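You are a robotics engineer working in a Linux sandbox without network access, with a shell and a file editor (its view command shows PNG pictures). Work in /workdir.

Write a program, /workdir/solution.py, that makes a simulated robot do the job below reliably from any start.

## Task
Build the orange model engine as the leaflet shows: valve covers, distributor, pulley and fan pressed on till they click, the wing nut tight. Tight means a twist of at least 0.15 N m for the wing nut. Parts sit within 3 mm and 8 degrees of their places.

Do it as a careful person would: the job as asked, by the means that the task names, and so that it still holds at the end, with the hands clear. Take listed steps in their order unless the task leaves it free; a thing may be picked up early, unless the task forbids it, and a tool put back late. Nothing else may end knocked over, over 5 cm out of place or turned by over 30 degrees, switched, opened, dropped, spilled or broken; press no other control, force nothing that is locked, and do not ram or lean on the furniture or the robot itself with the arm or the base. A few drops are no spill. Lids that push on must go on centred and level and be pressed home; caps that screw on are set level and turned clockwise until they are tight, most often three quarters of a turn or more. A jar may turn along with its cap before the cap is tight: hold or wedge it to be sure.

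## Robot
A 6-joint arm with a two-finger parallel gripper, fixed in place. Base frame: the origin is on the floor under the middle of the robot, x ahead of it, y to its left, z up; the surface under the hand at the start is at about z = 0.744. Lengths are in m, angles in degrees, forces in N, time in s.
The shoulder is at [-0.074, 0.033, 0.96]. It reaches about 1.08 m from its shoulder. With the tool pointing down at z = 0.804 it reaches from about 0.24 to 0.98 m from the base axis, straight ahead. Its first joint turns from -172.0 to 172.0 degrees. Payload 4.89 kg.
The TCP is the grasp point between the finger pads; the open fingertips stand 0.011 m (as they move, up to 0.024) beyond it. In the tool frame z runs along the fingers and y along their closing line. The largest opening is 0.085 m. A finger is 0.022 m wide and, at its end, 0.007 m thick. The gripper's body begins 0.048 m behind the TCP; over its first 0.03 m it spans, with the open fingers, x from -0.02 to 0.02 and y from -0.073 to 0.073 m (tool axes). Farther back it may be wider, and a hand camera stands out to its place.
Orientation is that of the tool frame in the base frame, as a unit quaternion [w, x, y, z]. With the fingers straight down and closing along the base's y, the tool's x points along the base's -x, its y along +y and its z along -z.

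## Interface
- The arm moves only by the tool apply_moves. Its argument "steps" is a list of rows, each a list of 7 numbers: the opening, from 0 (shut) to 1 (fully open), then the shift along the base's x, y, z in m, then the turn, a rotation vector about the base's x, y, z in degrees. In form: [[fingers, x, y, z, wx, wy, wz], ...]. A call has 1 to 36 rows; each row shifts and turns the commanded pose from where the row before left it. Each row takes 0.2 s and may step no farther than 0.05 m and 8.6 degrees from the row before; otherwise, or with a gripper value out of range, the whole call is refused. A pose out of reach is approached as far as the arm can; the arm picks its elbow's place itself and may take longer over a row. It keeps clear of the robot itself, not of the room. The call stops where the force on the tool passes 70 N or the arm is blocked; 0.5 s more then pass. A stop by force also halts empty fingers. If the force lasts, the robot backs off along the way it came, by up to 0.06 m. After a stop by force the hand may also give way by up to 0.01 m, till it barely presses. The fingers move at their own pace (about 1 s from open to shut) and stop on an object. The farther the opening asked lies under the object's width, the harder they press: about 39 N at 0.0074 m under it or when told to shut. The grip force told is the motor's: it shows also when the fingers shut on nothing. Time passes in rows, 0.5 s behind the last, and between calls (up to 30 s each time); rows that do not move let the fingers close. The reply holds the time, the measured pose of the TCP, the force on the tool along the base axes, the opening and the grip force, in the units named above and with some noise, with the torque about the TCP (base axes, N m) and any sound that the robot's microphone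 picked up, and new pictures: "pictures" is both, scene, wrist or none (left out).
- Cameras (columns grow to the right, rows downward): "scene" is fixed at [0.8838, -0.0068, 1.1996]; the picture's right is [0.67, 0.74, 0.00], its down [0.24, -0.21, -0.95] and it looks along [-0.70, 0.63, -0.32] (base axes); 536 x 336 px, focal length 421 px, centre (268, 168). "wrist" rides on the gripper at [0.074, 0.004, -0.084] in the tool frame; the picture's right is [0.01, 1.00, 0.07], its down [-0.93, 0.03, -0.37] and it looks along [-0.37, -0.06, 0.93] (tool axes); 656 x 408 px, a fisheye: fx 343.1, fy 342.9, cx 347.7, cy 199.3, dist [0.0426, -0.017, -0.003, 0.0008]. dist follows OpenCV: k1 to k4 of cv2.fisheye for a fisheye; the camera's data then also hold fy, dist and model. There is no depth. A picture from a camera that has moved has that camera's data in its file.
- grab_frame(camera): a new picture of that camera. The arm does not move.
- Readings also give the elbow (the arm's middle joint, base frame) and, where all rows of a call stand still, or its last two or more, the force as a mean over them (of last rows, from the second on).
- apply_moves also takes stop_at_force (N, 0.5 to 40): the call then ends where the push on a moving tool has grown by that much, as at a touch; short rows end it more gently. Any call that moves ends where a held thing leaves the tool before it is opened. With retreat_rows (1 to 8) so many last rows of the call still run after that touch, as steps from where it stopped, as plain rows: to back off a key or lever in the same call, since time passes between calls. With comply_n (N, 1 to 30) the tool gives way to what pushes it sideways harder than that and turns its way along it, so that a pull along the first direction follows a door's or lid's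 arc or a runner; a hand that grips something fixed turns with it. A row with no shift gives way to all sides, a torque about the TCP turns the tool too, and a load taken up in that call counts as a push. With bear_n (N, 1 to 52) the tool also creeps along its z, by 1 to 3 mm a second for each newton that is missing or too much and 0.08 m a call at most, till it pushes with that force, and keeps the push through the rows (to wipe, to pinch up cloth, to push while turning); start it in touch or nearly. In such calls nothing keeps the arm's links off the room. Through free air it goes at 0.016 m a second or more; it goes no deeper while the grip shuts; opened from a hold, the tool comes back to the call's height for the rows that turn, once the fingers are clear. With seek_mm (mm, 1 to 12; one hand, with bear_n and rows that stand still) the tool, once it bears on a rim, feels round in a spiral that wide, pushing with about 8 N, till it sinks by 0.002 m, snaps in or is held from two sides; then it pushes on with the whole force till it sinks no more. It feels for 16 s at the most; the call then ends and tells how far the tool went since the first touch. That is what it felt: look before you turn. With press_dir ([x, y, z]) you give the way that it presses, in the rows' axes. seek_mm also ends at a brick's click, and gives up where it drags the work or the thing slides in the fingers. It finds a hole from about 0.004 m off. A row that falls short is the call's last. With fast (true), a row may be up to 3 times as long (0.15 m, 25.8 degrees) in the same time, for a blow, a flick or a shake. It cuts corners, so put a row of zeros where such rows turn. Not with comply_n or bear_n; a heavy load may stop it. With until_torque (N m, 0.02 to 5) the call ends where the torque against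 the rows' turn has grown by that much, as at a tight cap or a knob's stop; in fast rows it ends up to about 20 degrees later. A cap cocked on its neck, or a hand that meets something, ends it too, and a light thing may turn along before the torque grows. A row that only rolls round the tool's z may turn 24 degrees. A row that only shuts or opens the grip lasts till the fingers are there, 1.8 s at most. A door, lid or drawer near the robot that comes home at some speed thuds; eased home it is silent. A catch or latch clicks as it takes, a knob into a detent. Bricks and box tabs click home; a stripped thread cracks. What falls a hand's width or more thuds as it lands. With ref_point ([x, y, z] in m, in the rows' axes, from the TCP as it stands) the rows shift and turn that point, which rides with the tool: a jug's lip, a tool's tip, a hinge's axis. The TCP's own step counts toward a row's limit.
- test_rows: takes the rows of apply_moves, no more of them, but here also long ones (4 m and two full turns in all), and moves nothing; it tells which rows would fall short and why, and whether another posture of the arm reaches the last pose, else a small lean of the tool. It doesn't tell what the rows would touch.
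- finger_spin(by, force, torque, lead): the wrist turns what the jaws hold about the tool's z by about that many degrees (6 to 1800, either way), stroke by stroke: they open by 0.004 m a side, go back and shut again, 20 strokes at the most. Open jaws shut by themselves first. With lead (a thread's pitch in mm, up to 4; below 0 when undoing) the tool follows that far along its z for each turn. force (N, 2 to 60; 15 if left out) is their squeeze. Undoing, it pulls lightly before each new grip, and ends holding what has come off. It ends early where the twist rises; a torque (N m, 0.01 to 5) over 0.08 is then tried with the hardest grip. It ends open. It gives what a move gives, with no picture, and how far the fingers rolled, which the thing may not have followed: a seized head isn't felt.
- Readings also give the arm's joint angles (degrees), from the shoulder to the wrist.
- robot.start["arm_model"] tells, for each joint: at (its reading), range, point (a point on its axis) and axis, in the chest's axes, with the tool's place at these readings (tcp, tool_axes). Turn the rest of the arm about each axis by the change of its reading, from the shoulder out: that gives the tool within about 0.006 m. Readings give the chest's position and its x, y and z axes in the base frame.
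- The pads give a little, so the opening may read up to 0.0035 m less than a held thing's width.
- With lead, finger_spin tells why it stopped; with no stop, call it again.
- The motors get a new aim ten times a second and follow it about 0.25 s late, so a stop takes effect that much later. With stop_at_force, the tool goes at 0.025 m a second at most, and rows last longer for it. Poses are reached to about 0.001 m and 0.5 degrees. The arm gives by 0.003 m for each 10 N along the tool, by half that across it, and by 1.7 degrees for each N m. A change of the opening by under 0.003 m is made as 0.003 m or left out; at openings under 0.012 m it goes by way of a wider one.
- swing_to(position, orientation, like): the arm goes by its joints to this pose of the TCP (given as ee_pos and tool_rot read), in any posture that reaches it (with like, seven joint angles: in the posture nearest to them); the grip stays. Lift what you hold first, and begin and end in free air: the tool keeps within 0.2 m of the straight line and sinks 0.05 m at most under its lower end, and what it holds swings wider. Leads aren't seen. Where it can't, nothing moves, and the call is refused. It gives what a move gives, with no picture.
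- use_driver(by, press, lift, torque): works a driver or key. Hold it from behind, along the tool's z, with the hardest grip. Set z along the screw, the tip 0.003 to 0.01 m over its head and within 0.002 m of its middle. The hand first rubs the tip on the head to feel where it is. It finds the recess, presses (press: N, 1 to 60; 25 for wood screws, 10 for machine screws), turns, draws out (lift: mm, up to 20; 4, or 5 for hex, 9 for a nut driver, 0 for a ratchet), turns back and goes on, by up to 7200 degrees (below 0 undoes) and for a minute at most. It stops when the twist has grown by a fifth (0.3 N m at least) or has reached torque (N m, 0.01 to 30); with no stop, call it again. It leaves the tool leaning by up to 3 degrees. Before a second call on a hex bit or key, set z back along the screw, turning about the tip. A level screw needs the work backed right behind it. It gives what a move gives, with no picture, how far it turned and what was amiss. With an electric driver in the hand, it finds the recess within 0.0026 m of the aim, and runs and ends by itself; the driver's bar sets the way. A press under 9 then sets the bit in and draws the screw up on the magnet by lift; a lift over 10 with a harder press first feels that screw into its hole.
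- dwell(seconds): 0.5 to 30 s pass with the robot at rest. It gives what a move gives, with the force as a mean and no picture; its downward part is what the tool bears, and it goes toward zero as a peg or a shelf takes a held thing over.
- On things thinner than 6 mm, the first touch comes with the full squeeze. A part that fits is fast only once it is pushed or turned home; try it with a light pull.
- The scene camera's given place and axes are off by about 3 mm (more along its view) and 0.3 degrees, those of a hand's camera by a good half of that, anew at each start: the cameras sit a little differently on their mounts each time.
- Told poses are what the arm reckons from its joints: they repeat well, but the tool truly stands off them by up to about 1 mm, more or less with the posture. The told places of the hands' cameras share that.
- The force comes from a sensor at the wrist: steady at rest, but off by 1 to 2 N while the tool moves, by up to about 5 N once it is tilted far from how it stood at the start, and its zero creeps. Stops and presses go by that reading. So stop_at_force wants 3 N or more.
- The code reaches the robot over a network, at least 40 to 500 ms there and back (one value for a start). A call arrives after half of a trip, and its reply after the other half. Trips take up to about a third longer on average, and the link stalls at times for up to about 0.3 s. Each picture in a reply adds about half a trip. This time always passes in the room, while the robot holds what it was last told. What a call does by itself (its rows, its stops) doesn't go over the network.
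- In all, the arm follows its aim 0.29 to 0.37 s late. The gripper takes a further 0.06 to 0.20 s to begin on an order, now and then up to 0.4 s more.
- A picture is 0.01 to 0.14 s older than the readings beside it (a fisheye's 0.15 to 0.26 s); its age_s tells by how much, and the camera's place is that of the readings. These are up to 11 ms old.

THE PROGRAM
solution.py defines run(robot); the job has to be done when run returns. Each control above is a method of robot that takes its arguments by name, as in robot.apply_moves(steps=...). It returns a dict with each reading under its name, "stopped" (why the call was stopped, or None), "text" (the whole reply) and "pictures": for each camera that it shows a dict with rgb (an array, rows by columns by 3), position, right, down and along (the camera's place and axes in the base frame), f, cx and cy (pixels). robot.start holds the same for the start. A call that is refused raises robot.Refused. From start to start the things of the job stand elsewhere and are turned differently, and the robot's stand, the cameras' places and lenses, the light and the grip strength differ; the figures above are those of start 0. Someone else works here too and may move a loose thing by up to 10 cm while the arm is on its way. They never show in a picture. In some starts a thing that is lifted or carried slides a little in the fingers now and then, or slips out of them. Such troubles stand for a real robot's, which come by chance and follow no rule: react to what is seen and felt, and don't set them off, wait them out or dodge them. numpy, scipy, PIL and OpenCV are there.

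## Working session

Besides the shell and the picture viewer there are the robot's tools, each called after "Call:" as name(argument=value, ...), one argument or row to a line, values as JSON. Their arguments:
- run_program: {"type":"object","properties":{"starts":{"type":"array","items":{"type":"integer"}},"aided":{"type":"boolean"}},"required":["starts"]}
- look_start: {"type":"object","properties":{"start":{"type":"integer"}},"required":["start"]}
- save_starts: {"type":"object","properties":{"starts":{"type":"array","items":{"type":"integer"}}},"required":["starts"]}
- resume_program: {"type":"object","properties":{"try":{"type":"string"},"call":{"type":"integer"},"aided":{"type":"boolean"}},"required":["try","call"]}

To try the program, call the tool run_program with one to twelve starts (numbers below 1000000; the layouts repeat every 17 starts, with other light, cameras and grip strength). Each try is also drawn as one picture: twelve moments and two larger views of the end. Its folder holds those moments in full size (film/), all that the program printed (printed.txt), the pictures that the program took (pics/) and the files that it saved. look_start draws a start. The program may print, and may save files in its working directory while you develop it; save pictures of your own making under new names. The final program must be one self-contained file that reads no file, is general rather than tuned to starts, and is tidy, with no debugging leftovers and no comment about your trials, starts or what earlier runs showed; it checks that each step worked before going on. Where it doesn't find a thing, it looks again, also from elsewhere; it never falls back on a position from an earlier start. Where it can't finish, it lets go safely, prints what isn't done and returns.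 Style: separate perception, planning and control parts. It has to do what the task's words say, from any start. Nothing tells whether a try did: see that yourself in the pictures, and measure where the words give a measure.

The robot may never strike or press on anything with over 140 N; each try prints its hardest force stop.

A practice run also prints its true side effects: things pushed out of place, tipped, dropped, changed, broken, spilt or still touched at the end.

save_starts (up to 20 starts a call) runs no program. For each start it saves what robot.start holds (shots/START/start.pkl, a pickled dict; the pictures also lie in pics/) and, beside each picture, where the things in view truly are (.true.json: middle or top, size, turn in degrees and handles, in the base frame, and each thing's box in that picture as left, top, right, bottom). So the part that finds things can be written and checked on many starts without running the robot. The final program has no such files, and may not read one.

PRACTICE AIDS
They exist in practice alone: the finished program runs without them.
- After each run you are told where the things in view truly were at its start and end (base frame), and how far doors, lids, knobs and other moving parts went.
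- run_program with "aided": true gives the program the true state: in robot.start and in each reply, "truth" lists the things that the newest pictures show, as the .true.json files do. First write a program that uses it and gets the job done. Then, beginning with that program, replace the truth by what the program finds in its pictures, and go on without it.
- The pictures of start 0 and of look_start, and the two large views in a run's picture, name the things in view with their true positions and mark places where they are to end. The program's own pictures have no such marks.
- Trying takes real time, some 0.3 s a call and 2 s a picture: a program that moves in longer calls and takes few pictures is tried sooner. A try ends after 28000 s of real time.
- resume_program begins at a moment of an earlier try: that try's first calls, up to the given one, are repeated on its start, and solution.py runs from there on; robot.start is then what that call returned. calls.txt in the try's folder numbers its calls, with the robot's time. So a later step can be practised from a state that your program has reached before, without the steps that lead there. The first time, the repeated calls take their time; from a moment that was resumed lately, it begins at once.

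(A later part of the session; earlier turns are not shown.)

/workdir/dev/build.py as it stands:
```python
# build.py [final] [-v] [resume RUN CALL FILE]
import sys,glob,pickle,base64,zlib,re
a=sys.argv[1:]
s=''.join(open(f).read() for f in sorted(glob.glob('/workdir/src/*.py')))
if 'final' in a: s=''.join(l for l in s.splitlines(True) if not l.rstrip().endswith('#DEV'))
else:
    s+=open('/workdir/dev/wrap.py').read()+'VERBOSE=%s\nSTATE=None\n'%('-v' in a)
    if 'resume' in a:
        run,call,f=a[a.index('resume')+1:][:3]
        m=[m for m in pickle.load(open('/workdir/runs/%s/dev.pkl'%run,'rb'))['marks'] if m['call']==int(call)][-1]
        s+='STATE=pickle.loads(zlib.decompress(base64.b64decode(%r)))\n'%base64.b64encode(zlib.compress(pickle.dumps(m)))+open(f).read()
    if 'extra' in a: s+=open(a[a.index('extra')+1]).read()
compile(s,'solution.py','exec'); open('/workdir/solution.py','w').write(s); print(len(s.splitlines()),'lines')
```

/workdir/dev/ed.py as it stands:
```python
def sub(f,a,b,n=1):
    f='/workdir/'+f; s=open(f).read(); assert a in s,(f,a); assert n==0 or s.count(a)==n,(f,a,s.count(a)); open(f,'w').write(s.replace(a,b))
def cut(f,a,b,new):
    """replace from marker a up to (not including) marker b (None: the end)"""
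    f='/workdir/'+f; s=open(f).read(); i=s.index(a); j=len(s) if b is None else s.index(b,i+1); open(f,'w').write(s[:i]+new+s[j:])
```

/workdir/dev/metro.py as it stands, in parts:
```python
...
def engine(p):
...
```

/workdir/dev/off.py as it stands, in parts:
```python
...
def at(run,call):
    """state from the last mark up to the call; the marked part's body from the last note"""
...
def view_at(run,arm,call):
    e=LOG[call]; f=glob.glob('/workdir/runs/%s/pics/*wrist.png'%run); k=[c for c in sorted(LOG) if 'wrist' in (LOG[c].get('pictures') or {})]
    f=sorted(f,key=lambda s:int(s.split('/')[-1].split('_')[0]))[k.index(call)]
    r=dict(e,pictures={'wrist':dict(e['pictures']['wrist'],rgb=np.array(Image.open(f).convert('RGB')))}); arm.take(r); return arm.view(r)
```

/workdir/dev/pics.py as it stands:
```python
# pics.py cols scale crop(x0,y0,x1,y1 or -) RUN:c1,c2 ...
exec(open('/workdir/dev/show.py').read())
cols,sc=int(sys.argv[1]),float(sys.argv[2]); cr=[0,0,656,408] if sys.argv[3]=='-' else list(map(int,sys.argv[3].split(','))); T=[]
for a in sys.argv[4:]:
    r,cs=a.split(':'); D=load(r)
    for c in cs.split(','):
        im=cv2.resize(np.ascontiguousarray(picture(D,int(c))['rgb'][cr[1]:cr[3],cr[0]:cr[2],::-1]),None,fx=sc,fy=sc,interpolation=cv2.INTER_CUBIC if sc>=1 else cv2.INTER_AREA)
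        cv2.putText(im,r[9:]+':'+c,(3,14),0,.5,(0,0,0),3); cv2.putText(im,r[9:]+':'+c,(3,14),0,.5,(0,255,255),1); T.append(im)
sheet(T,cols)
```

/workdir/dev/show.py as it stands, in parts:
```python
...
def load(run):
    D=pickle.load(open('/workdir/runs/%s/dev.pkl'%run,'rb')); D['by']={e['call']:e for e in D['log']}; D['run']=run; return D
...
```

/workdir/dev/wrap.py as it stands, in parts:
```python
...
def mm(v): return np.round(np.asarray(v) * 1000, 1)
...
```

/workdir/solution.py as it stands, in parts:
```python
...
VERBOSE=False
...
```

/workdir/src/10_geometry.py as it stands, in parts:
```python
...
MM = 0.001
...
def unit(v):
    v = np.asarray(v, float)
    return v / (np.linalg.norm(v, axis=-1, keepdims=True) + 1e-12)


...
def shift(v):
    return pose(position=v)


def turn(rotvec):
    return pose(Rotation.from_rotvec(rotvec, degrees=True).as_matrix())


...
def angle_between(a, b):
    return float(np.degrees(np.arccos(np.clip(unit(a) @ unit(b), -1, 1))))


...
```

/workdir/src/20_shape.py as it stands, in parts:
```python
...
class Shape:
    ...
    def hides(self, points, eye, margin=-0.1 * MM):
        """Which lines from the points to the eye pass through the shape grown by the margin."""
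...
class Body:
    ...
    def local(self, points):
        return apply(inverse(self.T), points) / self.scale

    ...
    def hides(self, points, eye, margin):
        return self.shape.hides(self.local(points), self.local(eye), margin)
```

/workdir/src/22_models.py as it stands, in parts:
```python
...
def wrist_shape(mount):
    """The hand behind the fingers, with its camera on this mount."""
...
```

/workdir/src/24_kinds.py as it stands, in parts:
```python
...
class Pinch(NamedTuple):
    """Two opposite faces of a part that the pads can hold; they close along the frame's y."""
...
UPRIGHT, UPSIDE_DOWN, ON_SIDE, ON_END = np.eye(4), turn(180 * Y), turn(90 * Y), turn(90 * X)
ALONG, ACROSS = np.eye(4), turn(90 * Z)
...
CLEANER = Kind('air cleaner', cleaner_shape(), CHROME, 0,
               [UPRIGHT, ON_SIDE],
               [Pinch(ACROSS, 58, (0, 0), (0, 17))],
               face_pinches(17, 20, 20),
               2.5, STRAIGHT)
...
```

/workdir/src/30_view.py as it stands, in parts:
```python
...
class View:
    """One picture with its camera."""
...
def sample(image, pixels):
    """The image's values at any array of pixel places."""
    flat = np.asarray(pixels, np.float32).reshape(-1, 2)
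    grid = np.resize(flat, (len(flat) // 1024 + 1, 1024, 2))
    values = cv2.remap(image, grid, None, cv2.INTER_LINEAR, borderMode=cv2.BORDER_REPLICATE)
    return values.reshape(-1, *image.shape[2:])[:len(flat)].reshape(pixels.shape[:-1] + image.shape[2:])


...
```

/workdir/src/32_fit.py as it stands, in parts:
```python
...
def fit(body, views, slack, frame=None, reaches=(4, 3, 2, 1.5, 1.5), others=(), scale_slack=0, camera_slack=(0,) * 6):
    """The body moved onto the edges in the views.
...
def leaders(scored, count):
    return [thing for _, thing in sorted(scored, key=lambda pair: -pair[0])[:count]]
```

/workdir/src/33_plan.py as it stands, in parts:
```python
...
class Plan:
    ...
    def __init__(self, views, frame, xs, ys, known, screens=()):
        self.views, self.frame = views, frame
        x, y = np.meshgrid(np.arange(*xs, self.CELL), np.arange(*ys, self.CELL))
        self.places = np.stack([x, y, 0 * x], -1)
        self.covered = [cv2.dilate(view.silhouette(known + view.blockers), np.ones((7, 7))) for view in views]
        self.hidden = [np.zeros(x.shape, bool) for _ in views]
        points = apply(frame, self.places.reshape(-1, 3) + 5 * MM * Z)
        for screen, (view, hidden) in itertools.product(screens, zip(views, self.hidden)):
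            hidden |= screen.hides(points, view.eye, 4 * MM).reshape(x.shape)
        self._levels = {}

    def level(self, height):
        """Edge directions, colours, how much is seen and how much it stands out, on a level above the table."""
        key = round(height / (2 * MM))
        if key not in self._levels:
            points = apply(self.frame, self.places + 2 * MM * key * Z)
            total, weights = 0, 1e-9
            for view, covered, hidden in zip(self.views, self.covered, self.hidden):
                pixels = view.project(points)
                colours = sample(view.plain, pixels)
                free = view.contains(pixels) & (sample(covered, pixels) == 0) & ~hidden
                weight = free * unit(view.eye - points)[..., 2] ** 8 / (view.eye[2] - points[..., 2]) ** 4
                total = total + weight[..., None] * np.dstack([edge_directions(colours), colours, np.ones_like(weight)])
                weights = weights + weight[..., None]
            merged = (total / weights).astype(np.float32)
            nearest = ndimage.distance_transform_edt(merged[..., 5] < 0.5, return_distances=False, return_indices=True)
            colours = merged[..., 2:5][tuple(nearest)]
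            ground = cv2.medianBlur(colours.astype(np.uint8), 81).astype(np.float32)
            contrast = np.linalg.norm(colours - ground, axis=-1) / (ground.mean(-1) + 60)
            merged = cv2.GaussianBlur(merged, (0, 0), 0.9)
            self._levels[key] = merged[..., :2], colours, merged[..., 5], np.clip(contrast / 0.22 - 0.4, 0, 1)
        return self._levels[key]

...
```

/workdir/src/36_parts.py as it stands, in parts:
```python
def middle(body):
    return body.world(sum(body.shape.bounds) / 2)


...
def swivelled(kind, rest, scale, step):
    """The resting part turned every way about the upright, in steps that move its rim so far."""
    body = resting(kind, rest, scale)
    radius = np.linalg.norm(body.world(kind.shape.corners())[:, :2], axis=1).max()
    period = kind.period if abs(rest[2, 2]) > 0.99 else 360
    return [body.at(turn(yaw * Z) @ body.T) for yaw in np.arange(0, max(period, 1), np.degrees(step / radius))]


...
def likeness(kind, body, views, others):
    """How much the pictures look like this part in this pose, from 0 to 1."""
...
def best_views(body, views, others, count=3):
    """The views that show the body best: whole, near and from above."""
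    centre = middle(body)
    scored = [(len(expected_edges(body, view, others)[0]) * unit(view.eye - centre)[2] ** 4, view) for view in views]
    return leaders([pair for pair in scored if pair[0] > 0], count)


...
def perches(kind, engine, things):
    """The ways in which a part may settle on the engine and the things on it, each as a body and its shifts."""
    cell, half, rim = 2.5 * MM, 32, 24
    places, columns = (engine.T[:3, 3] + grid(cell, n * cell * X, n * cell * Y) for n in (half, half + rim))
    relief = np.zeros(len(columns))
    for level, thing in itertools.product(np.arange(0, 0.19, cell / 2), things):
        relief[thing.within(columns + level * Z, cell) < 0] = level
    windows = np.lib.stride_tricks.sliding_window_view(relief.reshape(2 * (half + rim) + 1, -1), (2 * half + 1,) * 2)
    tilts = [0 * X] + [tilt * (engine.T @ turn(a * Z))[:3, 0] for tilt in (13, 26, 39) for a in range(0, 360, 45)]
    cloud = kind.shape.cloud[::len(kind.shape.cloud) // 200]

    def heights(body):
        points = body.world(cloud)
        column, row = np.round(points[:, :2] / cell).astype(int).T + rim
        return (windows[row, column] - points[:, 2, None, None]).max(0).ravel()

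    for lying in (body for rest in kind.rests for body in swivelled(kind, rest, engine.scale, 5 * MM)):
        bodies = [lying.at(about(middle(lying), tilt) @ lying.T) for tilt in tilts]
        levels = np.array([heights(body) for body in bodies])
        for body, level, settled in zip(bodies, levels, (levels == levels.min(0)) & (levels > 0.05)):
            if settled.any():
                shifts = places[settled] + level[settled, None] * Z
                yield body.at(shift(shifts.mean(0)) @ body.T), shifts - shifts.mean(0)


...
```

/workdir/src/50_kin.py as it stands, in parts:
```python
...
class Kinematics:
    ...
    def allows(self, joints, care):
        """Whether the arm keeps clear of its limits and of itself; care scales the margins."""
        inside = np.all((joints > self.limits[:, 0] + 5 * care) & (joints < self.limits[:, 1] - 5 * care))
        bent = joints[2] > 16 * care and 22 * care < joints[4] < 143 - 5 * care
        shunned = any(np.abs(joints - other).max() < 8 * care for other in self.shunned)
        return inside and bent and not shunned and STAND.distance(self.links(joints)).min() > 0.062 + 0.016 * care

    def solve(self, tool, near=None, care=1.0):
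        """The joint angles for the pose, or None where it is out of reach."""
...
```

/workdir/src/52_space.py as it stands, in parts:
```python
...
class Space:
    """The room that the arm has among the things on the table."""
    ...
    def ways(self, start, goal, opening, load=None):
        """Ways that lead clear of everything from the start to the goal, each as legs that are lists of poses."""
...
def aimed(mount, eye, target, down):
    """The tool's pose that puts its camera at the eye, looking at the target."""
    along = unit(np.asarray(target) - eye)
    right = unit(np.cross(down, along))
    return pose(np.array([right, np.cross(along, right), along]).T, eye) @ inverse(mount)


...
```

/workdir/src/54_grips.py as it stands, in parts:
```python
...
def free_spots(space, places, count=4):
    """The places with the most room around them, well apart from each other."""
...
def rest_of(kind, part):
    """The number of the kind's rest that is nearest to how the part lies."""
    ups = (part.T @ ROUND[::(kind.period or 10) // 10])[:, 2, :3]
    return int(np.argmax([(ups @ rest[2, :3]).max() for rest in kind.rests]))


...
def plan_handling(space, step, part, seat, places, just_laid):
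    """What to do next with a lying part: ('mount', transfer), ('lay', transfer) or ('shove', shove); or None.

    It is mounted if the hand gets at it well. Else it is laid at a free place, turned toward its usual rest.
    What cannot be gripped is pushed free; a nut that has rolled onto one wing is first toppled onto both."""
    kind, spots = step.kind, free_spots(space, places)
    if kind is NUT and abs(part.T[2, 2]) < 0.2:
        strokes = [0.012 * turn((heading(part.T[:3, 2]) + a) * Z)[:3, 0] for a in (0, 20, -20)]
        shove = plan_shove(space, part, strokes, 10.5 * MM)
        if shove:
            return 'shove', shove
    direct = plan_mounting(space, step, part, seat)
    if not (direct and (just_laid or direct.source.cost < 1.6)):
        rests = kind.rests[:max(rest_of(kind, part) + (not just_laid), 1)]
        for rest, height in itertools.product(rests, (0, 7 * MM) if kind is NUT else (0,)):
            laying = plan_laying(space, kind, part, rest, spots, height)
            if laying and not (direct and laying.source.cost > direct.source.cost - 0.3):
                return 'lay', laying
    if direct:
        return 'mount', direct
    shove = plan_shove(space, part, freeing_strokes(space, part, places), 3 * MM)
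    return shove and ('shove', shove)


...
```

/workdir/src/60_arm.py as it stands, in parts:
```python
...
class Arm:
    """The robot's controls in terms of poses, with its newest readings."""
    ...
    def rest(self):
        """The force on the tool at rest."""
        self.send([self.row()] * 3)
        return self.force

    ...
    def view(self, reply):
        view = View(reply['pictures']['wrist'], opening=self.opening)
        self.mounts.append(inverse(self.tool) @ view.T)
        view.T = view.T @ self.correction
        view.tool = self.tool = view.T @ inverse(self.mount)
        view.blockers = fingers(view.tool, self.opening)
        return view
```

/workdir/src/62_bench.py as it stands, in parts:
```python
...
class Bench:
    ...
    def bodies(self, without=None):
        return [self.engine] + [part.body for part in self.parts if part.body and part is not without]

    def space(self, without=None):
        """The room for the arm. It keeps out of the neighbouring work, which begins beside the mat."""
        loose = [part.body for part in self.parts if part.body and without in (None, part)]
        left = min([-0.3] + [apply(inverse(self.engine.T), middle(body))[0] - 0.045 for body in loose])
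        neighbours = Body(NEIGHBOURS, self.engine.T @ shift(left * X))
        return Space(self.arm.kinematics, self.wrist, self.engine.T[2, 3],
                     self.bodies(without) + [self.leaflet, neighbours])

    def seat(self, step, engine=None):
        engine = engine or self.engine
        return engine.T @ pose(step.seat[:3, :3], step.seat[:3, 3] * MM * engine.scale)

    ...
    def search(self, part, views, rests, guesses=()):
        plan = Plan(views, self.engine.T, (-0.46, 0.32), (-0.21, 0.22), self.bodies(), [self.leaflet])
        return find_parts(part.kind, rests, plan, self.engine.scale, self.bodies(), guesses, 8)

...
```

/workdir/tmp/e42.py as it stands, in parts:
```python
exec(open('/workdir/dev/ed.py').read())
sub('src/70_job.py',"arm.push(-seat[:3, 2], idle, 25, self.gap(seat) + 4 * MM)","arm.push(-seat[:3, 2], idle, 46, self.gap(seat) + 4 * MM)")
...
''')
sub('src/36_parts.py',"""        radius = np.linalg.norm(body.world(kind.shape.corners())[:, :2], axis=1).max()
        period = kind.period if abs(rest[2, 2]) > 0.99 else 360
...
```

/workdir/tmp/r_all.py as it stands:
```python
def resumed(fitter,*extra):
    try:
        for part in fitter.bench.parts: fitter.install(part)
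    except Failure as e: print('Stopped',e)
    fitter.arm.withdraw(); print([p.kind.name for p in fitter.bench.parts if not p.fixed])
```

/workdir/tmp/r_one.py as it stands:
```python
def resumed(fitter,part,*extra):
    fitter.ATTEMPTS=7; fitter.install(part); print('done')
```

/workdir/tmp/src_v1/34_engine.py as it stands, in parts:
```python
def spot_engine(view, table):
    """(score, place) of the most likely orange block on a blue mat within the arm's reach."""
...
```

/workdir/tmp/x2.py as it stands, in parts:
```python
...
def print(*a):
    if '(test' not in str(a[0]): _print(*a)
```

```bash
cd /workdir && cat dev/show.py | head -30; grep perched runs/040_start122/notes.txt | uniq | cut -c1-100; grep "inspect air" runs/040_start122/notes.txt | sed -n '3,12p' | cut -c1-100; python - <<'E'
import pickle
for r in ('040_start116','040_start121'):
    D=pickle.load(open('/workdir/runs/%s/dev.pkl'%r,'rb'))
    print([n['view'][0] for n in D['notes'] if 'perched' in n['text']][:12])
E
```

```text
# show.py RUN[,RUN..] regex [size cols pad]
exec(open('/workdir/dev/lib.py').read()); import re,os
def load(run):
    D=pickle.load(open('/workdir/runs/%s/dev.pkl'%run,'rb')); D['by']={e['call']:e for e in D['log']}; D['run']=run; return D
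def picture(D,call,cam='wrist'):
    cs=[e['call'] for e in D['log'] if cam in (e.get('pictures') or {})]
    f=sorted(glob.glob('/workdir/runs/%s/pics/*_%s.png'%(D['run'],cam)),key=lambda f:int(os.path.basename(f).split('_')[0]))[cs.index(call)-len(cs)]
    return dict(D['by'][call]['pictures'][cam],rgb=cv2.imread(f)[...,::-1])
def viewof(D,n):
    call,T,tool,op=n['view']; v=View(picture(D,call),tool,op); v.T=T; v.blockers=fingers(tool,op); return v
def bodyof(b): return Body({'engine':ENGINE,'leaflet':LEAFLET}.get(b[-3]) or NAMES[b[-3]].shape,b[-2],b[-1])
def runs(pat): return [os.path.basename(r) for p in pat.split(',') for r in sorted(glob.glob('/workdir/runs/'+p)) if os.path.exists(r+'/dev.pkl')]
if __name__=='__main__' and sys.argv[0].endswith('show.py'):
    size,cols,pad=(list(map(float,sys.argv[3:]))+[380,4,1.4][len(sys.argv)-3:]); T=[]
    for run in runs(sys.argv[1]):
        D=load(run)
        for n in D['notes']:
            if n['view'] and n['body'] and re.search(sys.argv[2],n['text']): T.append(draw(bodyof(n['body']),viewof(D,n),int(size),pad,text=run[9:]+':'+n['text']))
    sheet(T[:48],int(cols))
413 perched pulley [0.51, 0.51, 0.45, 0.2, 0.14] err[-0.9  0.6 -0.6]
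557 perched fan [0.68, 0.67, 0.47, 0.15, 0.13] err[-0.3  0.4  0.3]
686 perched carburetor [0.48, 0.45, 0.18, 0.14, 0.12] err[-0.5  0.7 -0.6]
820 perched air cleaner [0.26, 0.21, 0.2, 0.19, 0.17] err[-108.2  -49.8   54.4] TILT58
883 perched air cleaner [0.25, 0.24, 0.22, 0.21, 0.2] err[-129.2 -121.2  106.3] TILT58
938 perched air cleaner [0.24, 0.21, 0.2, 0.2, 0.19] err[ -63.7 -142.6  108.6] TILT58
777 inspect air cleaner 1 [(0.18, 90), (0.18, 90)] err[-101.6    4.7    1.2] TILT58
802 inspect air cleaner 1 [(0.13, 90), (0.13, 90)] err[-186.8    1.9    1.2] TILT58
805 inspect air cleaner 1 [(0.13, 90), (0.13, 90)] err[-184.5    4.3    1.2] TILT58
808 inspect air cleaner 1 [(0.15, 0), (0.12, 90)] err[  4.2  -7.7 -18.2] TILT58
846 inspect air cleaner 1 [(0.27, 88), (0.22, 90)] err[ 50.  -17.7   0.8] TILT58
852 inspect air cleaner 3 [(0.16, 87), (0.14, 89)] err[ 50.9 -17.4   0.7] TILT58
855 inspect air cleaner 1 [(0.29, 92), (0.2, 90)] err[ 49.7 -18.2   0.8] TILT58
861 inspect air cleaner 3 [(0.17, 91), (0.16, 93)] err[ 52.2 -16.   -0. ] TILT58
864 inspect air cleaner 1 [(0.23, 0), (0.21, 90)] err[-521.     0.   -18.2] TILT58
870 inspect air cleaner 3 [(0.16, 83), (0.14, 12)] err[-536.7  -24.5    4.8] TILT58
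[166, 169, 172, 175, 227, 230, 233, 236, 289, 292, 295, 298]
[371, 374, 377, 380, 427, 430, 433, 436, 684, 687, 690, 693]
```

```bash
cd /workdir && python dev/pics.py 4 0.75 130,40,560,380 040_start116:166,169,172,175 040_start121:371,374,684,784 040_start122:808,846,852,861; ls -t tmp/*.png | head -1
```

```text
tmp/a.png
```

View /workdir/tmp/a.png

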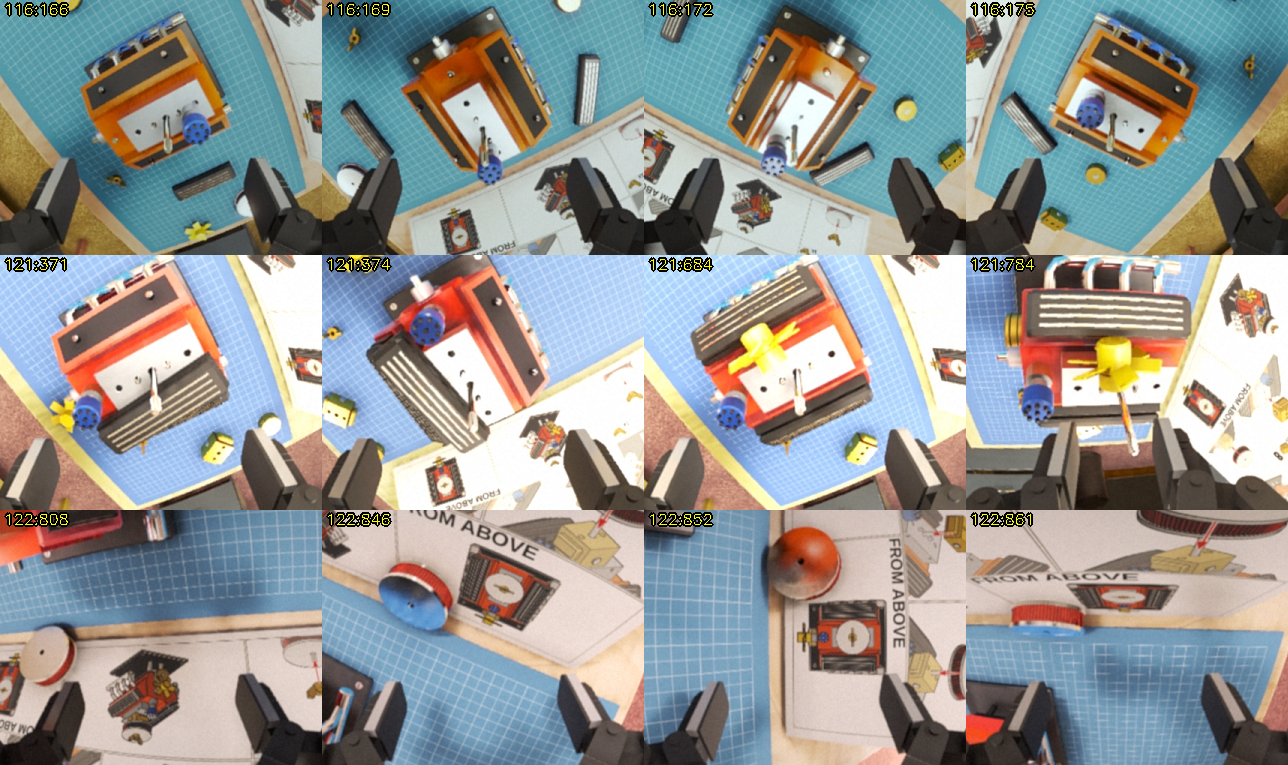

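```bash
cd /workdir && cat > tmp/e43.py <<'E'
exec(open('/workdir/dev/ed.py').read())
sub('src/36_parts.py',"""        for body, level, settled in zip(bodies, levels, (levels == levels.min(0)) & (levels > 0.05)):
""","""        stable = levels == levels.min(0)
        stable[0] = levels[0] == levels[np.linalg.norm(tilts, axis=1) < 20].min(0)
        for body, level, settled in zip(bodies, levels, stable & (levels > 0.05)):
""")
sub('src/24_kinds.py',"""               [UPRIGHT, ON_SIDE],
               [Pinch(ACROSS, 58""","""               [UPRIGHT, turn(60 * Y), ON_SIDE],
               [Pinch(ACROSS, 58""")
sub('src/54_grips.py',"""    kind, spots = step.kind, free_spots(space, places)
""","""    kind = step.kind
    if just_laid and rest_of(kind, part) == 0:
        places = places[np.linalg.norm(places - middle(part), axis=1) > 0.1]
    spots = free_spots(space, places)
""")
sub('src/54_grips.py',"""Else it is laid at a free place, turned toward its usual rest.
    What cannot""","""Else it is laid at another place, turned toward its usual rest.
    What cannot""")
E
python tmp/e43.py; grep "MARK" runs/040_start122/notes.txt | tail -2;  grep "MARK" runs/040_start116/notes.txt | tail -1; grep "MARK" runs/040_start115/notes.txt | sed -n 5,9p; cat src/34_engine.py | head -50
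```

```text
749 MARK 1
773 MARK 1
101 MARK 1
96 MARK 3
103 MARK 1
127 MARK 1
152 MARK 1
176 MARK 1


def spot_engine(view, table):
    """(score, place) of the most likely orange block on a blue mat within the arm's reach."""
    red, green, blue = np.moveaxis(cv2.GaussianBlur(view.plain, (0, 0), 1.5), -1, 0)
    cool = np.maximum(green, blue)
    orange = np.clip((red - cool) / (red + 20) / 0.25 - 0.4, 0, 1)
    mat = np.clip(((green + blue) / 2 - red) / (cool + 20) / 0.12, 0, 1)
    places = grid(0.012, 1.05 * X, 1.05 * Y)
    radius = np.linalg.norm(places, axis=1)
    places = places[(radius > 0.35) & (radius < 1.05)] + table * Z
    places = places[unit(places - view.eye) @ view.T[:3, 2] > 0.3]
    circle = np.array([turn(a * Z)[:3, 0] for a in range(0, 360, 20)])

    def share(image, offsets):
        pixels = view.project(places[:, None] + offsets)
        return (sample(image, pixels) * view.contains(pixels)).mean(1)

    block = np.concatenate([0.018 * circle + 0.1 * Z, 0.035 * circle + 0.085 * Z, 0.02 * circle + 0.07 * Z])
    scores = share(orange, block) * share(mat, np.concatenate([0.115 * circle, 0.15 * circle]))
    return float(scores.max()), places[scores.argmax()]


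def match_engine(view, place):
    """(support, engine) from a picture that shows it from above, near the place."""
    yaws = heading(place) - 90 + np.arange(-78, 79, 6)
    plan = Plan([view], shift(place), both(0.22), both(0.22), [])
    rough = [found for yaw, scale in itertools.product(yaws, (0.9, 0.97, 1.04, 1.11))
             for found in plan.matches(Body(ENGINE, turn(yaw * Z), scale), above=0.08, count=1)]
    shifts = grid(2 * MM, 0.008 * X, 0.008 * Y)
    scored = [found for body in leaders(rough, 20) for found in best_shifts(body, view, shifts, 1.5)]
    return best_fit(leaders(scored, 5), [view], (20, 20, 8, 0, 0, 10), reaches=(6, 5, 4, 3, 2, 1.5), scale_slack=5)


def find_leaflet(views, engine):
    """The leaflet behind the engine: it stands where its print agrees between the views."""
    across, up = np.meshgrid(np.arange(-0.2, 0.2, 2 * MM), np.arange(0.02, 0.26, 2 * MM))
    sheet = apply(turn(LEAFLET_SLOPE * X), np.stack([across, up, 0 * up], -1))
    covered = [cv2.dilate(view.silhouette([engine] + view.blockers), np.ones((15, 15))) for view in views]
    scored = []
    for distance in np.arange(0.08, 0.22, 2 * MM):
        points = apply(engine.T, sheet + distance * Y)
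        prints, shown = [], []
        for view, mask in zip(views, covered):
            pixels = view.project(points)
            grey = np.log(sample(view.rgb, pixels).mean(-1) + 40)
            shown.append(ndimage.minimum_filter(view.contains(pixels) & (sample(mask, pixels) == 0), 7).ravel())
            prints.append((cv2.GaussianBlur(grey, (0, 0), 1) - cv2.GaussianBlur(grey, (0, 0), 3)).ravel())
        prints, shown = np.array(prints) * shown, np.array(shown, float)
        others = 1 - np.eye(len(views))
```

Call:
save_starts(
  starts=[200,201,202,203,204,205,206,207,208,209,210,211,212,213,214,215,216,217,234,251],
)

```text
shots/200: start.pkl, pics/000_scene.true.json, pics/000_wrist.true.json
shots/201: start.pkl, pics/000_scene.true.json, pics/000_wrist.true.json
shots/202: start.pkl, pics/000_scene.true.json, pics/000_wrist.true.json
shots/203: start.pkl, pics/000_scene.true.json, pics/000_wrist.true.json
shots/204: start.pkl, pics/000_scene.true.json, pics/000_wrist.true.json
shots/205: start.pkl, pics/000_scene.true.json, pics/000_wrist.true.json
shots/206: start.pkl, pics/000_scene.true.json, pics/000_wrist.true.json
shots/207: start.pkl, pics/000_scene.true.json, pics/000_wrist.true.json
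shots/208: start.pkl, pics/000_scene.true.json, pics/000_wrist.true.json
shots/209: start.pkl, pics/000_scene.true.json, pics/000_wrist.true.json
shots/210: start.pkl, pics/000_scene.true.json, pics/000_wrist.true.json
shots/211: start.pkl, pics/000_scene.true.json, pics/000_wrist.true.json
shots/212: start.pkl, pics/000_scene.true.json, pics/000_wrist.true.json
shots/213: start.pkl, pics/000_scene.true.json, pics/000_wrist.true.json
shots/214: start.pkl, pics/000_scene.true.json, pics/000_wrist.true.json
shots/215: start.pkl, pics/000_scene.true.json, pics/000_wrist.true.json
shots/216: start.pkl, pics/000_scene.true.json, pics/000_wrist.true.json
shots/217: start.pkl, pics/000_scene.true.json, pics/000_wrist.true.json
shots/234: start.pkl, pics/000_scene.true.json, pics/000_wrist.true.json
shots/251: start.pkl, pics/000_scene.true.json, pics/000_wrist.true.json
```

Call:
save_starts(
  starts=[218,219,220,221,222,223,224,225,226,227,228,229,230,231,232,233,268,285,302,319],
)

```text
shots/218: start.pkl, pics/000_scene.true.json, pics/000_wrist.true.json
shots/219: start.pkl, pics/000_scene.true.json, pics/000_wrist.true.json
shots/220: start.pkl, pics/000_scene.true.json, pics/000_wrist.true.json
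shots/221: start.pkl, pics/000_scene.true.json, pics/000_wrist.true.json
shots/222: start.pkl, pics/000_scene.true.json, pics/000_wrist.true.json
shots/223: start.pkl, pics/000_scene.true.json, pics/000_wrist.true.json
shots/224: start.pkl, pics/000_scene.true.json, pics/000_wrist.true.json
shots/225: start.pkl, pics/000_scene.true.json, pics/000_wrist.true.json
shots/226: start.pkl, pics/000_scene.true.json, pics/000_wrist.true.json
shots/227: start.pkl, pics/000_scene.true.json, pics/000_wrist.true.json
shots/228: start.pkl, pics/000_scene.true.json, pics/000_wrist.true.json
shots/229: start.pkl, pics/000_scene.true.json, pics/000_wrist.true.json
shots/230: start.pkl, pics/000_scene.true.json, pics/000_wrist.true.json
shots/231: start.pkl, pics/000_scene.true.json, pics/000_wrist.true.json
shots/232: start.pkl, pics/000_scene.true.json, pics/000_wrist.true.json
shots/233: start.pkl, pics/000_scene.true.json, pics/000_wrist.true.json
shots/268: start.pkl, pics/000_scene.true.json, pics/000_wrist.true.json
shots/285: start.pkl, pics/000_scene.true.json, pics/000_wrist.true.json
shots/302: start.pkl, pics/000_scene.true.json, pics/000_wrist.true.json
shots/319: start.pkl, pics/000_scene.true.json, pics/000_wrist.true.json
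```

```bash
cd /workdir && cat > tmp/o9.py <<'E'
exec(open('/workdir/dev/off.py').read())
import os,json
E={0:(.305,.632),1:(.582,.43),2:(.627,.488),3:(.289,.578),4:(.817,-.087),5:(.569,.386),6:(.407,.677),8:(.162,.65),9:(.624,.318),10:(.441,.69),11:(.517,.431),12:(.319,.601),13:(.228,-.624),14:(.197,.614),15:(.673,.419),16:(.712,.387)}
J=[]
for n in sorted(map(int,os.listdir('/workdir/shots')),key=lambda n:(n%17,n)):
    st=pickle.load(open('/workdir/shots/%s/start.pkl'%n,'rb'))
    class R: start=st
    arm=Arm(R); k=arm.kinematics; j=k.solve(arm.tool,care=0); J.append(np.r_[j,arm.tool[:3,3]])
    spots = [spot_engine(view, .744) for view in (View(st['pictures']['scene']), arm.view(st))]
    overhead = Space(k, wrist_shape(arm.mount), .744 + 0.27, []); out=[]
    for place in leaders(spots,2):
        outward = unit(place * [1, 1, 0])
        tool = aimed(arm.mount, place - 0.1 * outward + 0.43 * Z, place + 0.05 * Z, outward)
        W=next(overhead.ways(arm.tool,tool,arm.opening),None)
        out.append((round(float(np.linalg.norm(place[:2]-E.get(n%17,place[:2]))),2),W is not None))
    if not (out[0][0]<0.1 and out[0][1]) or not k.allows(j,1): print(n%17,n,np.round(j),arm.tool[:3,3],out)
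print(len(J),np.min(J,0),np.max(J,0))
E
python tmp/o9.py; python dev/build.py resume 040_start116 101 tmp/r_one.py
```

```text
6 210 [ 92.  -7. 102.  95.  90.  92.] [-0.09  0.43  1.11] [(0.01, True), (0.61, True)]
11 28 [ -3.  -0. 102. 102.  90.  -2.] [0.55 0.11 1.06] [(0.1, True), (0.06, True)]
13 115 [-119.   52.   11.   63.   90. -119.] [-0.2  -0.75  1.16] [(0.25, True), (0.07, True)]
13 285 [-116.   43.   37.   81.   90. -116.] [-0.16 -0.76  1.09] [(0.05, True), (0.07, True)]
13 302 [-115.   42.   48.   90.   90. -115.] [-0.15 -0.76  1.03] [(0.04, True), (0.06, True)]
15 15 [ 29. -17. 102.  85.  90.  29.] [0.31 0.3  1.16] [(0.04, True), (0.05, True)]
78 [-119.1   -17.17   11.17   62.88   89.85 -118.99   -0.2    -0.76    1.03] [ 92.05  51.64 115.36 102.58  90.15  91.94   0.64   0.6    1.17]
2306 lines
```

Call:
resume_program(
  try="040_start116",
  call=101,
  aided=true,
)

```text
start 116: the program ran to its end; ended at 546 s after 114 calls; force stops 0; side effects: none; picture: runs/043_start116/film.png
truly, at the start (base frame, m): intake manifold middle [0.092, 0.475, 0.754], turned 59.0 degrees; carburetor middle [-0.047, 0.575, 0.755], turned -11.0 degrees; round air cleaner middle [0.426, 0.655, 0.752], turned -83.0 degrees; distributor middle [0.369, 0.49, 0.753], turned -66.0 degrees; finned valve cover middle [0.086, 0.674, 0.752], turned 157.0 degrees; finned valve cover middle [0.354, 0.601, 0.752], turned -177.0 degrees; crank pulley middle [0.07, 0.565, 0.751], turned -54.0 degrees; cooling fan middle [0.447, 0.559, 0.756], turned 57.0 degrees; wing nut middle [0.299, 0.494, 0.751], turned 38.0 degrees; boxed car middle [-0.221, 0.618, 0.76], turned 142.0 degrees; flat teal box right front ear middle [-0.289, 0.493, 0.744], turned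 to -0.0 degrees (shut 90.0, open 0.0); flat teal box right side middle [-0.294, 0.586, 0.744], turned to 0.0 degrees (shut 90.0, open 0.0)
truly, at the end (base frame, m): intake manifold middle [0.197, 0.614, 0.85], turned 4.0 degrees; carburetor middle [-0.047, 0.575, 0.755], turned -11.0 degrees; round air cleaner middle [0.426, 0.655, 0.752], turned -83.0 degrees; distributor middle [0.2, 0.567, 0.856], turned -79.0 degrees; finned valve cover middle [0.086, 0.674, 0.752], turned 157.0 degrees; finned valve cover middle [0.355, 0.601, 0.752], turned -177.0 degrees; crank pulley middle [0.07, 0.565, 0.751], turned -54.0 degrees; cooling fan middle [0.447, 0.559, 0.756], turned 57.0 degrees; wing nut middle [0.299, 0.494, 0.751], turned 38.0 degrees; model engine leaflet middle [0.182, 0.84, 0.876], turned 4.0 degrees
truly, parts that move: flat teal box right front ear turns from 90 (shut) to 0 (open) degrees: -0 at the start, -0 to -0 on the way, -0 at the end; flat teal box right side turns from 90 (shut) to 0 (open) degrees: 0 at the start, 0 to 0 on the way, 0 at the end; flat teal box right back ear turns from 90 (shut) to 0 (open) degrees: 0 at the start, 0 to 0 on the way, 0 at the end; flat teal box right lid wing turns from 90 (shut) to 0 (open) degrees: 0 at the start, 0 to 0 on the way, 0 at the end; flat teal box inner wall turns from 90 (shut) to 0 (open) degrees: 0 at the start, 0 to 0 on the way, 0 at the end; flat teal box wall top turns from 90 (shut) to 0 (open) degrees: -0 at the start, -0 to -0 on the way, -0 at the end; flat teal box front wall turns from 90 (shut) to 0 (open) degrees: -0 at the start, -0 to -0 on the way, -0 at the end; flat teal box back wall turns from 90 (shut) to 0 (open) degrees: -0 at the start, -0 to -0 on the way, -0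 at the end
done
calls 215 real 305s cpu 70s
```

```bash
cd /workdir && python dev/build.py resume 040_start122 773 tmp/r_one.py
```

```text
2306 lines
```

Call:
resume_program(
  try="040_start122",
  call=773,
  aided=true,
)

```text
start 122: the program ran to its end; ended at 2339 s after 187 calls; force stops 0; side effects: none; picture: runs/044_start122/film.png
truly, at the start (base frame, m): intake manifold middle [0.397, 0.47, 0.747], turned 145.0 degrees; carburetor middle [0.509, 0.437, 0.747], turned 60.0 degrees; round air cleaner middle [0.527, 0.585, 0.745], turned -15.0 degrees; distributor middle [0.302, 0.425, 0.746], turned 38.0 degrees; finned valve cover middle [0.018, 0.54, 0.744], turned 72.0 degrees; finned valve cover middle [0.418, 0.583, 0.744], turned -81.0 degrees; crank pulley middle [0.423, 0.387, 0.744], turned -93.0 degrees; cooling fan middle [0.189, 0.447, 0.749], turned 1.0 degrees; wing nut middle [0.161, 0.605, 0.744], turned -47.0 degrees; model engine leaflet middle [0.332, 0.801, 0.868], turned -11.0 degrees
truly, at the end (base frame, m): intake manifold middle [0.289, 0.578, 0.845], turned -11.0 degrees; carburetor middle [0.289, 0.578, 0.861], turned -9.0 degrees; round air cleaner middle [0.383, 0.695, 0.763], turned -60.0 degrees; distributor middle [0.28, 0.531, 0.852], turned -171.0 degrees; finned valve cover middle [0.329, 0.563, 0.837], turned 169.0 degrees; finned valve cover middle [0.245, 0.579, 0.837], turned -11.0 degrees; crank pulley middle [0.276, 0.511, 0.79], turned 169.0 degrees; cooling fan middle [0.273, 0.497, 0.82], turned -11.0 degrees; wing nut middle [0.147, 0.599, 0.744], turned -97.0 degrees; model engine leaflet middle [0.332, 0.801, 0.868], turned -11.0 degrees
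truly, parts that move: flat teal box right side turns from 90 (shut) to 0 (open) degrees: 0 at the start, 0 to 0 on the way, 0 at the end; flat teal box right front ear turns from 90 (shut) to 0 (open) degrees: -0 at the start, -0 to -0 on the way, -0 at the end; flat teal box right back ear turns from 90 (shut) to 0 (open) degrees: 0 at the start, 0 to 0 on the way, 0 at the end; flat teal box right lid wing turns from 90 (shut) to 0 (open) degrees: 0 at the start, 0 to 0 on the way, 0 at the end; flat teal box front wall turns from 90 (shut) to 0 (open) degrees: -0 at the start, -0 to -0 on the way, -0 at the end; flat teal box wall top turns from 90 (shut) to 0 (open) degrees: -0 at the start, -0 to -0 on the way, -0 at the end; flat teal box inner wall turns from 90 (shut) to 0 (open) degrees: 0 at the start, 0 to 0 on the way, 0 at the end; flat teal box back wall turns from 90 (shut) to 0 (open) degrees: -0 at the start, -0 to -0 on the way, -0 at the end
Traceback (most recent call last):
  File "solution.py", line 2295, in run
    fitter, extra = restore(Logged(robot)); resumed(fitter, *extra)
                                            ~~~~~~~^^^^^^^^^^^^^^^^
  File "solution.py", line 2306, in resumed
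    fitter.ATTEMPTS=7; fitter.install(part); print('done')
                       ~~~~~~~~~~~~~~^^^^^^
  File "solution.py", line 1935, in install
    self.attempt(fix if part.mounted else self.handle, part)
    ~~~~~~~~~~~~^^^^^^^^^^^^^^^^^^^^^^^^^^^^^^^^^^^^^^^^^^^^
  File "solution.py", line 1924, in attempt
    action(part)
    ~~~~~~^^^^^^
  File "solution.py", line 1942, in handle
    bench.locate(part)
    ~~~~~~~~~~~~^^^^^^
  File "solution.py", line 1868, in locate
    raise Failure(f'the {part.kind.name} was not found')
<run_path>.Failure: the air cleaner was not found

calls 960 real 522s cpu 191s
```

```bash
cd /workdir && grep -v "MARK\|stock" runs/044_start122/notes.txt | uniq | cut -c1-120 | head -30; python dev/build.py resume 040_start115 127 tmp/r_all.py
```

```text
777 inspect air cleaner 1 [(0.21, 61), (0.19, 90)] err[-100.1   15.5    1.5]
783 inspect air cleaner 3 [(0.16, 61), (0.1, 90)] err[-98.7  14.8   1.3]
808 inspect air cleaner 1 [(0.3, 91), (0.3, 89)] err[-524.8  -18.8    1.3] TILT58
814 inspect air cleaner 3 [(0.16, 91), (0.16, 0)] err[-525.3  -17.8    0.9] TILT58
817 inspect air cleaner 1 [(0.2, 60), (0.13, 0)] err[-106.3    4.7    1.6]
823 inspect air cleaner 3 [(0.18, 61), (0.11, 90)] err[-74.3  -1.1   1.8]
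826 inspect air cleaner 1 [(0.22, 61), (0.14, 90)] err[-107.8    4.8    1.6]
832 inspect air cleaner 3 [(0.17, 59), (0.11, 90)] err[-66.3  -2.3   0.9]
844 perched air cleaner [0.27, 0.22, 0.2, 0.17, 0.16] err[-113.2  -49.5   55.5] TILT58
869 inspect air cleaner 1 [(0.2, 59), (0.18, 0)] err[-501.2  -41.7    1.6]
875 inspect air cleaner 3 [(0.15, 56), (0.14, 9)] err[-500.3  -41.3    4.5]
878 inspect air cleaner 1 [(0.26, 92), (0.25, 90)] err[ 47.7 -18.6   1.2] TILT58
884 inspect air cleaner 3 [(0.15, 89), (0.15, 91)] err[ 56.6 -19.3   1.7] TILT58
887 inspect air cleaner 1 [(0.29, 89), (0.29, 91)] err[ 63.3 -19.    1.4] TILT58
893 inspect air cleaner 3 [(0.15, 89), (0.15, 91)] err[ 52.  -17.5   1. ] TILT58
905 perched air cleaner [0.23, 0.22, 0.22, 0.21, 0.2] err[-128.5 -120.3  105.6] TILT58
930 inspect air cleaner 1 [(0.29, 91), (0.29, 89)] err[ 62.1 -19.6   1.4] TILT58
936 inspect air cleaner 3 [(0.18, 0), (0.17, 90)] err[ 11.2  -4.3 -17.8] TILT58
939 inspect air cleaner 1 [(0.38, 90), (0.38, 90)] err[ 161.3 -271.     1.2] TILT58
945 inspect air cleaner 3 [(0.15, 90), (0.15, 90)] err[ 168.9 -231.5    1.5] TILT58
948 inspect air cleaner 1 [(0.19, 0), (0.17, 60)] err[ -1.   -0.3 -18.1] TILT58
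960 perched air cleaner [0.23, 0.21, 0.2, 0.18, 0.17] err[ -58.7 -133.1  103.7] TILT58
2309 lines
```

Call:
resume_program(
  try="040_start115",
  call=127,
  aided=true,
)

```text
start 115: the program ran to its end; ended at 1592 s after 516 calls; force stops 0; side effects: none; picture: runs/045_start115/film.png
truly, at the start (base frame, m): intake manifold middle [0.072, -0.663, 0.752], turned 95.0 degrees; carburetor middle [0.048, -0.735, 0.752], turned 55.0 degrees; round air cleaner middle [0.097, -0.789, 0.75], turned -36.0 degrees; distributor middle [0.249, -0.515, 0.751], turned 161.0 degrees; finned valve cover middle [0.144, -0.467, 0.75], turned -48.0 degrees; finned valve cover middle [0.165, -0.739, 0.75], turned -134.0 degrees; crank pulley middle [0.299, -0.658, 0.749], turned -90.0 degrees; cooling fan middle [0.331, -0.546, 0.754], turned 22.0 degrees; wing nut middle [0.235, -0.436, 0.749], turned 92.0 degrees
truly, at the end (base frame, m): intake manifold middle [0.228, -0.624, 0.848], turned -134.0 degrees; carburetor middle [0.228, -0.624, 0.863], turned 46.0 degrees; round air cleaner middle [0.227, -0.624, 0.881], turned -1.0 degrees; distributor middle [0.194, -0.591, 0.854], turned 118.0 degrees; finned valve cover middle [0.193, -0.649, 0.84], turned 46.0 degrees; finned valve cover middle [0.251, -0.589, 0.84], turned -134.0 degrees; crank pulley middle [0.18, -0.578, 0.794], turned 46.0 degrees; cooling fan middle [0.17, -0.568, 0.823], turned -134.0 degrees; wing nut middle [0.228, -0.624, 0.896], turned -173.0 degrees; model engine leaflet middle [0.391, -0.781, 0.873], turned -134.0 degrees
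truly, parts that move: flat teal box right lid wing turns from 90 (shut) to 0 (open) degrees: 0 at the start, 0 to 0 on the way, 0 at the end; flat teal box right side turns from 90 (shut) to 0 (open) degrees: 0 at the start, 0 to 0 on the way, 0 at the end; flat teal box front wall turns from 90 (shut) to 0 (open) degrees: -0 at the start, -0 to -0 on the way, -0 at the end; flat teal box right back ear turns from 90 (shut) to 0 (open) degrees: 0 at the start, 0 to 0 on the way, 0 at the end; flat teal box right front ear turns from 90 (shut) to 0 (open) degrees: -0 at the start, -0 to -0 on the way, -0 at the end; flat teal box inner wall turns from 90 (shut) to 0 (open) degrees: 0 at the start, 0 to 0 on the way, 0 at the end; flat teal box back wall turns from 90 (shut) to 0 (open) degrees: -0 at the start, -0 to -0 on the way, -0 at the end; flat teal box lid turns from 90 (shut) to 0 (open) degrees: -0 at the start, -0 to -0 on the way, -0 at the end
valve cover: it slipped out of the fingers
[]
calls 643 real 1056s cpu 126s
```

```bash
cd /workdir && cat > tmp/o13.py <<'E'
exec(open('/workdir/dev/off.py').read()); VERBOSE=False
run='040_start122'
f,b,arm,part=at(run,800); part.body=None
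cs=[c for c in sorted(LOG) if c>777 and 'wrist' in (LOG[c].get('pictures') or {})]
around=[view_at(run,arm,c) for c in cs[:7]]
true=np.array([0.383,0.695,0.763]); print(b.engine.local(true),b.engine.local(b.leaflet.T[:3,3]))
G=[g.at(shift(true-middle(g))@g.T) for g in swivelled(CLEANER,CLEANER.rests[1],b.engine.scale,3*MM)]
for V in (around,[view_at(run,arm,c) for c in (846,849,852)]):
    F=[fit(g,best_views(g,V,b.bodies()),(5,5,5,10,10,10),shift(true),others=b.bodies()) for g in G if g.T[:3,2]@b.engine.T[:3,1]<-0.8]
    print([(round(likeness(CLEANER,x,best_views(x,V,b.bodies()),b.bodies()),2)) for x in F])
x=max(F,key=lambda x:likeness(CLEANER,x,V,b.bodies())); part.body=x
p=plan_handling(b.space(part),part.step,x,b.seat(part.step),b.places(),False); print(p and p[0], p and p[1][0])
E
python tmp/o13.py
```

```text
[0.07 0.15 0.03] [0.23 0.15 0.  ]
[0.61, 0.61, 0.61, 0.61, 0.62, 0.62, 0.63]
[0.32, 0.36, 0.46, 0.46, 0.46, 0.33, 0.25]
mount 4.428967548749629
```

```bash
cd /workdir && cp src/33_plan.py tmp/33_plan.bak && cat > tmp/e44.py <<'E'
exec(open('/workdir/dev/ed.py').read())
cut('src/33_plan.py',"        self.hidden = [np.zeros","        self._levels = {}","")
sub('src/33_plan.py',"self.views, self.frame = views, frame","self.views, self.frame, self.screens = views, frame, screens")
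sub('src/33_plan.py',"for view, covered, hidden in zip(self.views, self.covered, self.hidden):","for view, covered in zip(self.views, self.covered):")
sub('src/33_plan.py',""" & (sample(covered, pixels) == 0) & ~hidden
""",""" & (sample(covered, pixels) == 0)
                for screen in self.screens:
                    free[free] = ~screen.hides(points[free], view.eye, 4 * MM)
""")
E
python tmp/e44.py; cat > tmp/o14.py <<'E'
exec(open('/workdir/dev/off.py').read()); VERBOSE=False
run='040_start122'
f,b,arm,part=at(run,800); part.body=None
cs=[c for c in sorted(LOG) if c>777 and 'wrist' in (LOG[c].get('pictures') or {})]
around=[view_at(run,arm,c) for c in cs[:7]]
true=np.array([0.383,0.695,0.763]); t=time.time()
F=b.search(part,around,CLEANER.rests); print(time.time()-t,[(round(s,2),round(angle_between(x.T[:3,2],Z)),mm(middle(x)-true)) for s,x in F[:4]])
E
python tmp/o14.py
```

```text
11.525538444519043 [(0.33, 59, array([-509.6,   -9.3,    1.7])), (0.22, 0, array([ -4.9,   0.1, -18. ])), (0.2, 59, array([-96.3,  18.3,   1.6])), (0.2, 59, array([-58.4,  11.2,   1. ]))]
```

```bash
cd /workdir && cp tmp/33_plan.bak src/33_plan.py && python - <<'E'
exec(open('/workdir/dev/ed.py').read())
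sub('src/24_kinds.py',"[UPRIGHT, turn(60 * Y), ON_SIDE]","[UPRIGHT, ON_SIDE]")
E
grep -h "push" runs/04[05]*/notes.txt | awk '{printf "%s/%s%s ",$3,$4,($5=="True"?"c":"")}'; echo; python dev/nut.py '045*'; python dev/build.py final; python dev/lint.py | head -3; awk 'length>120' solution.py; cp solution.py tmp/final_v3.py
```

```text
1.4/15c 1.1/11c 1.1/22c 2.2/31c 2.0/28c 1.4/23c 1.3/22c 1.9/28c 2.5/31c 1.7/13c 1.0/17c 1.2/16c 4.8/29c 1.9/26c 
045_start115 sc 0.92 dz 4.0 turns 5.7 pitch/sc 0.77 tip 2.8 2.1 off [-0.5  0.1] Fxy 5 Fz -1 1 twists 16 minopen 11.0
2204 lines
unused local from_table T
unused local __init__ hidden
undefined []
```

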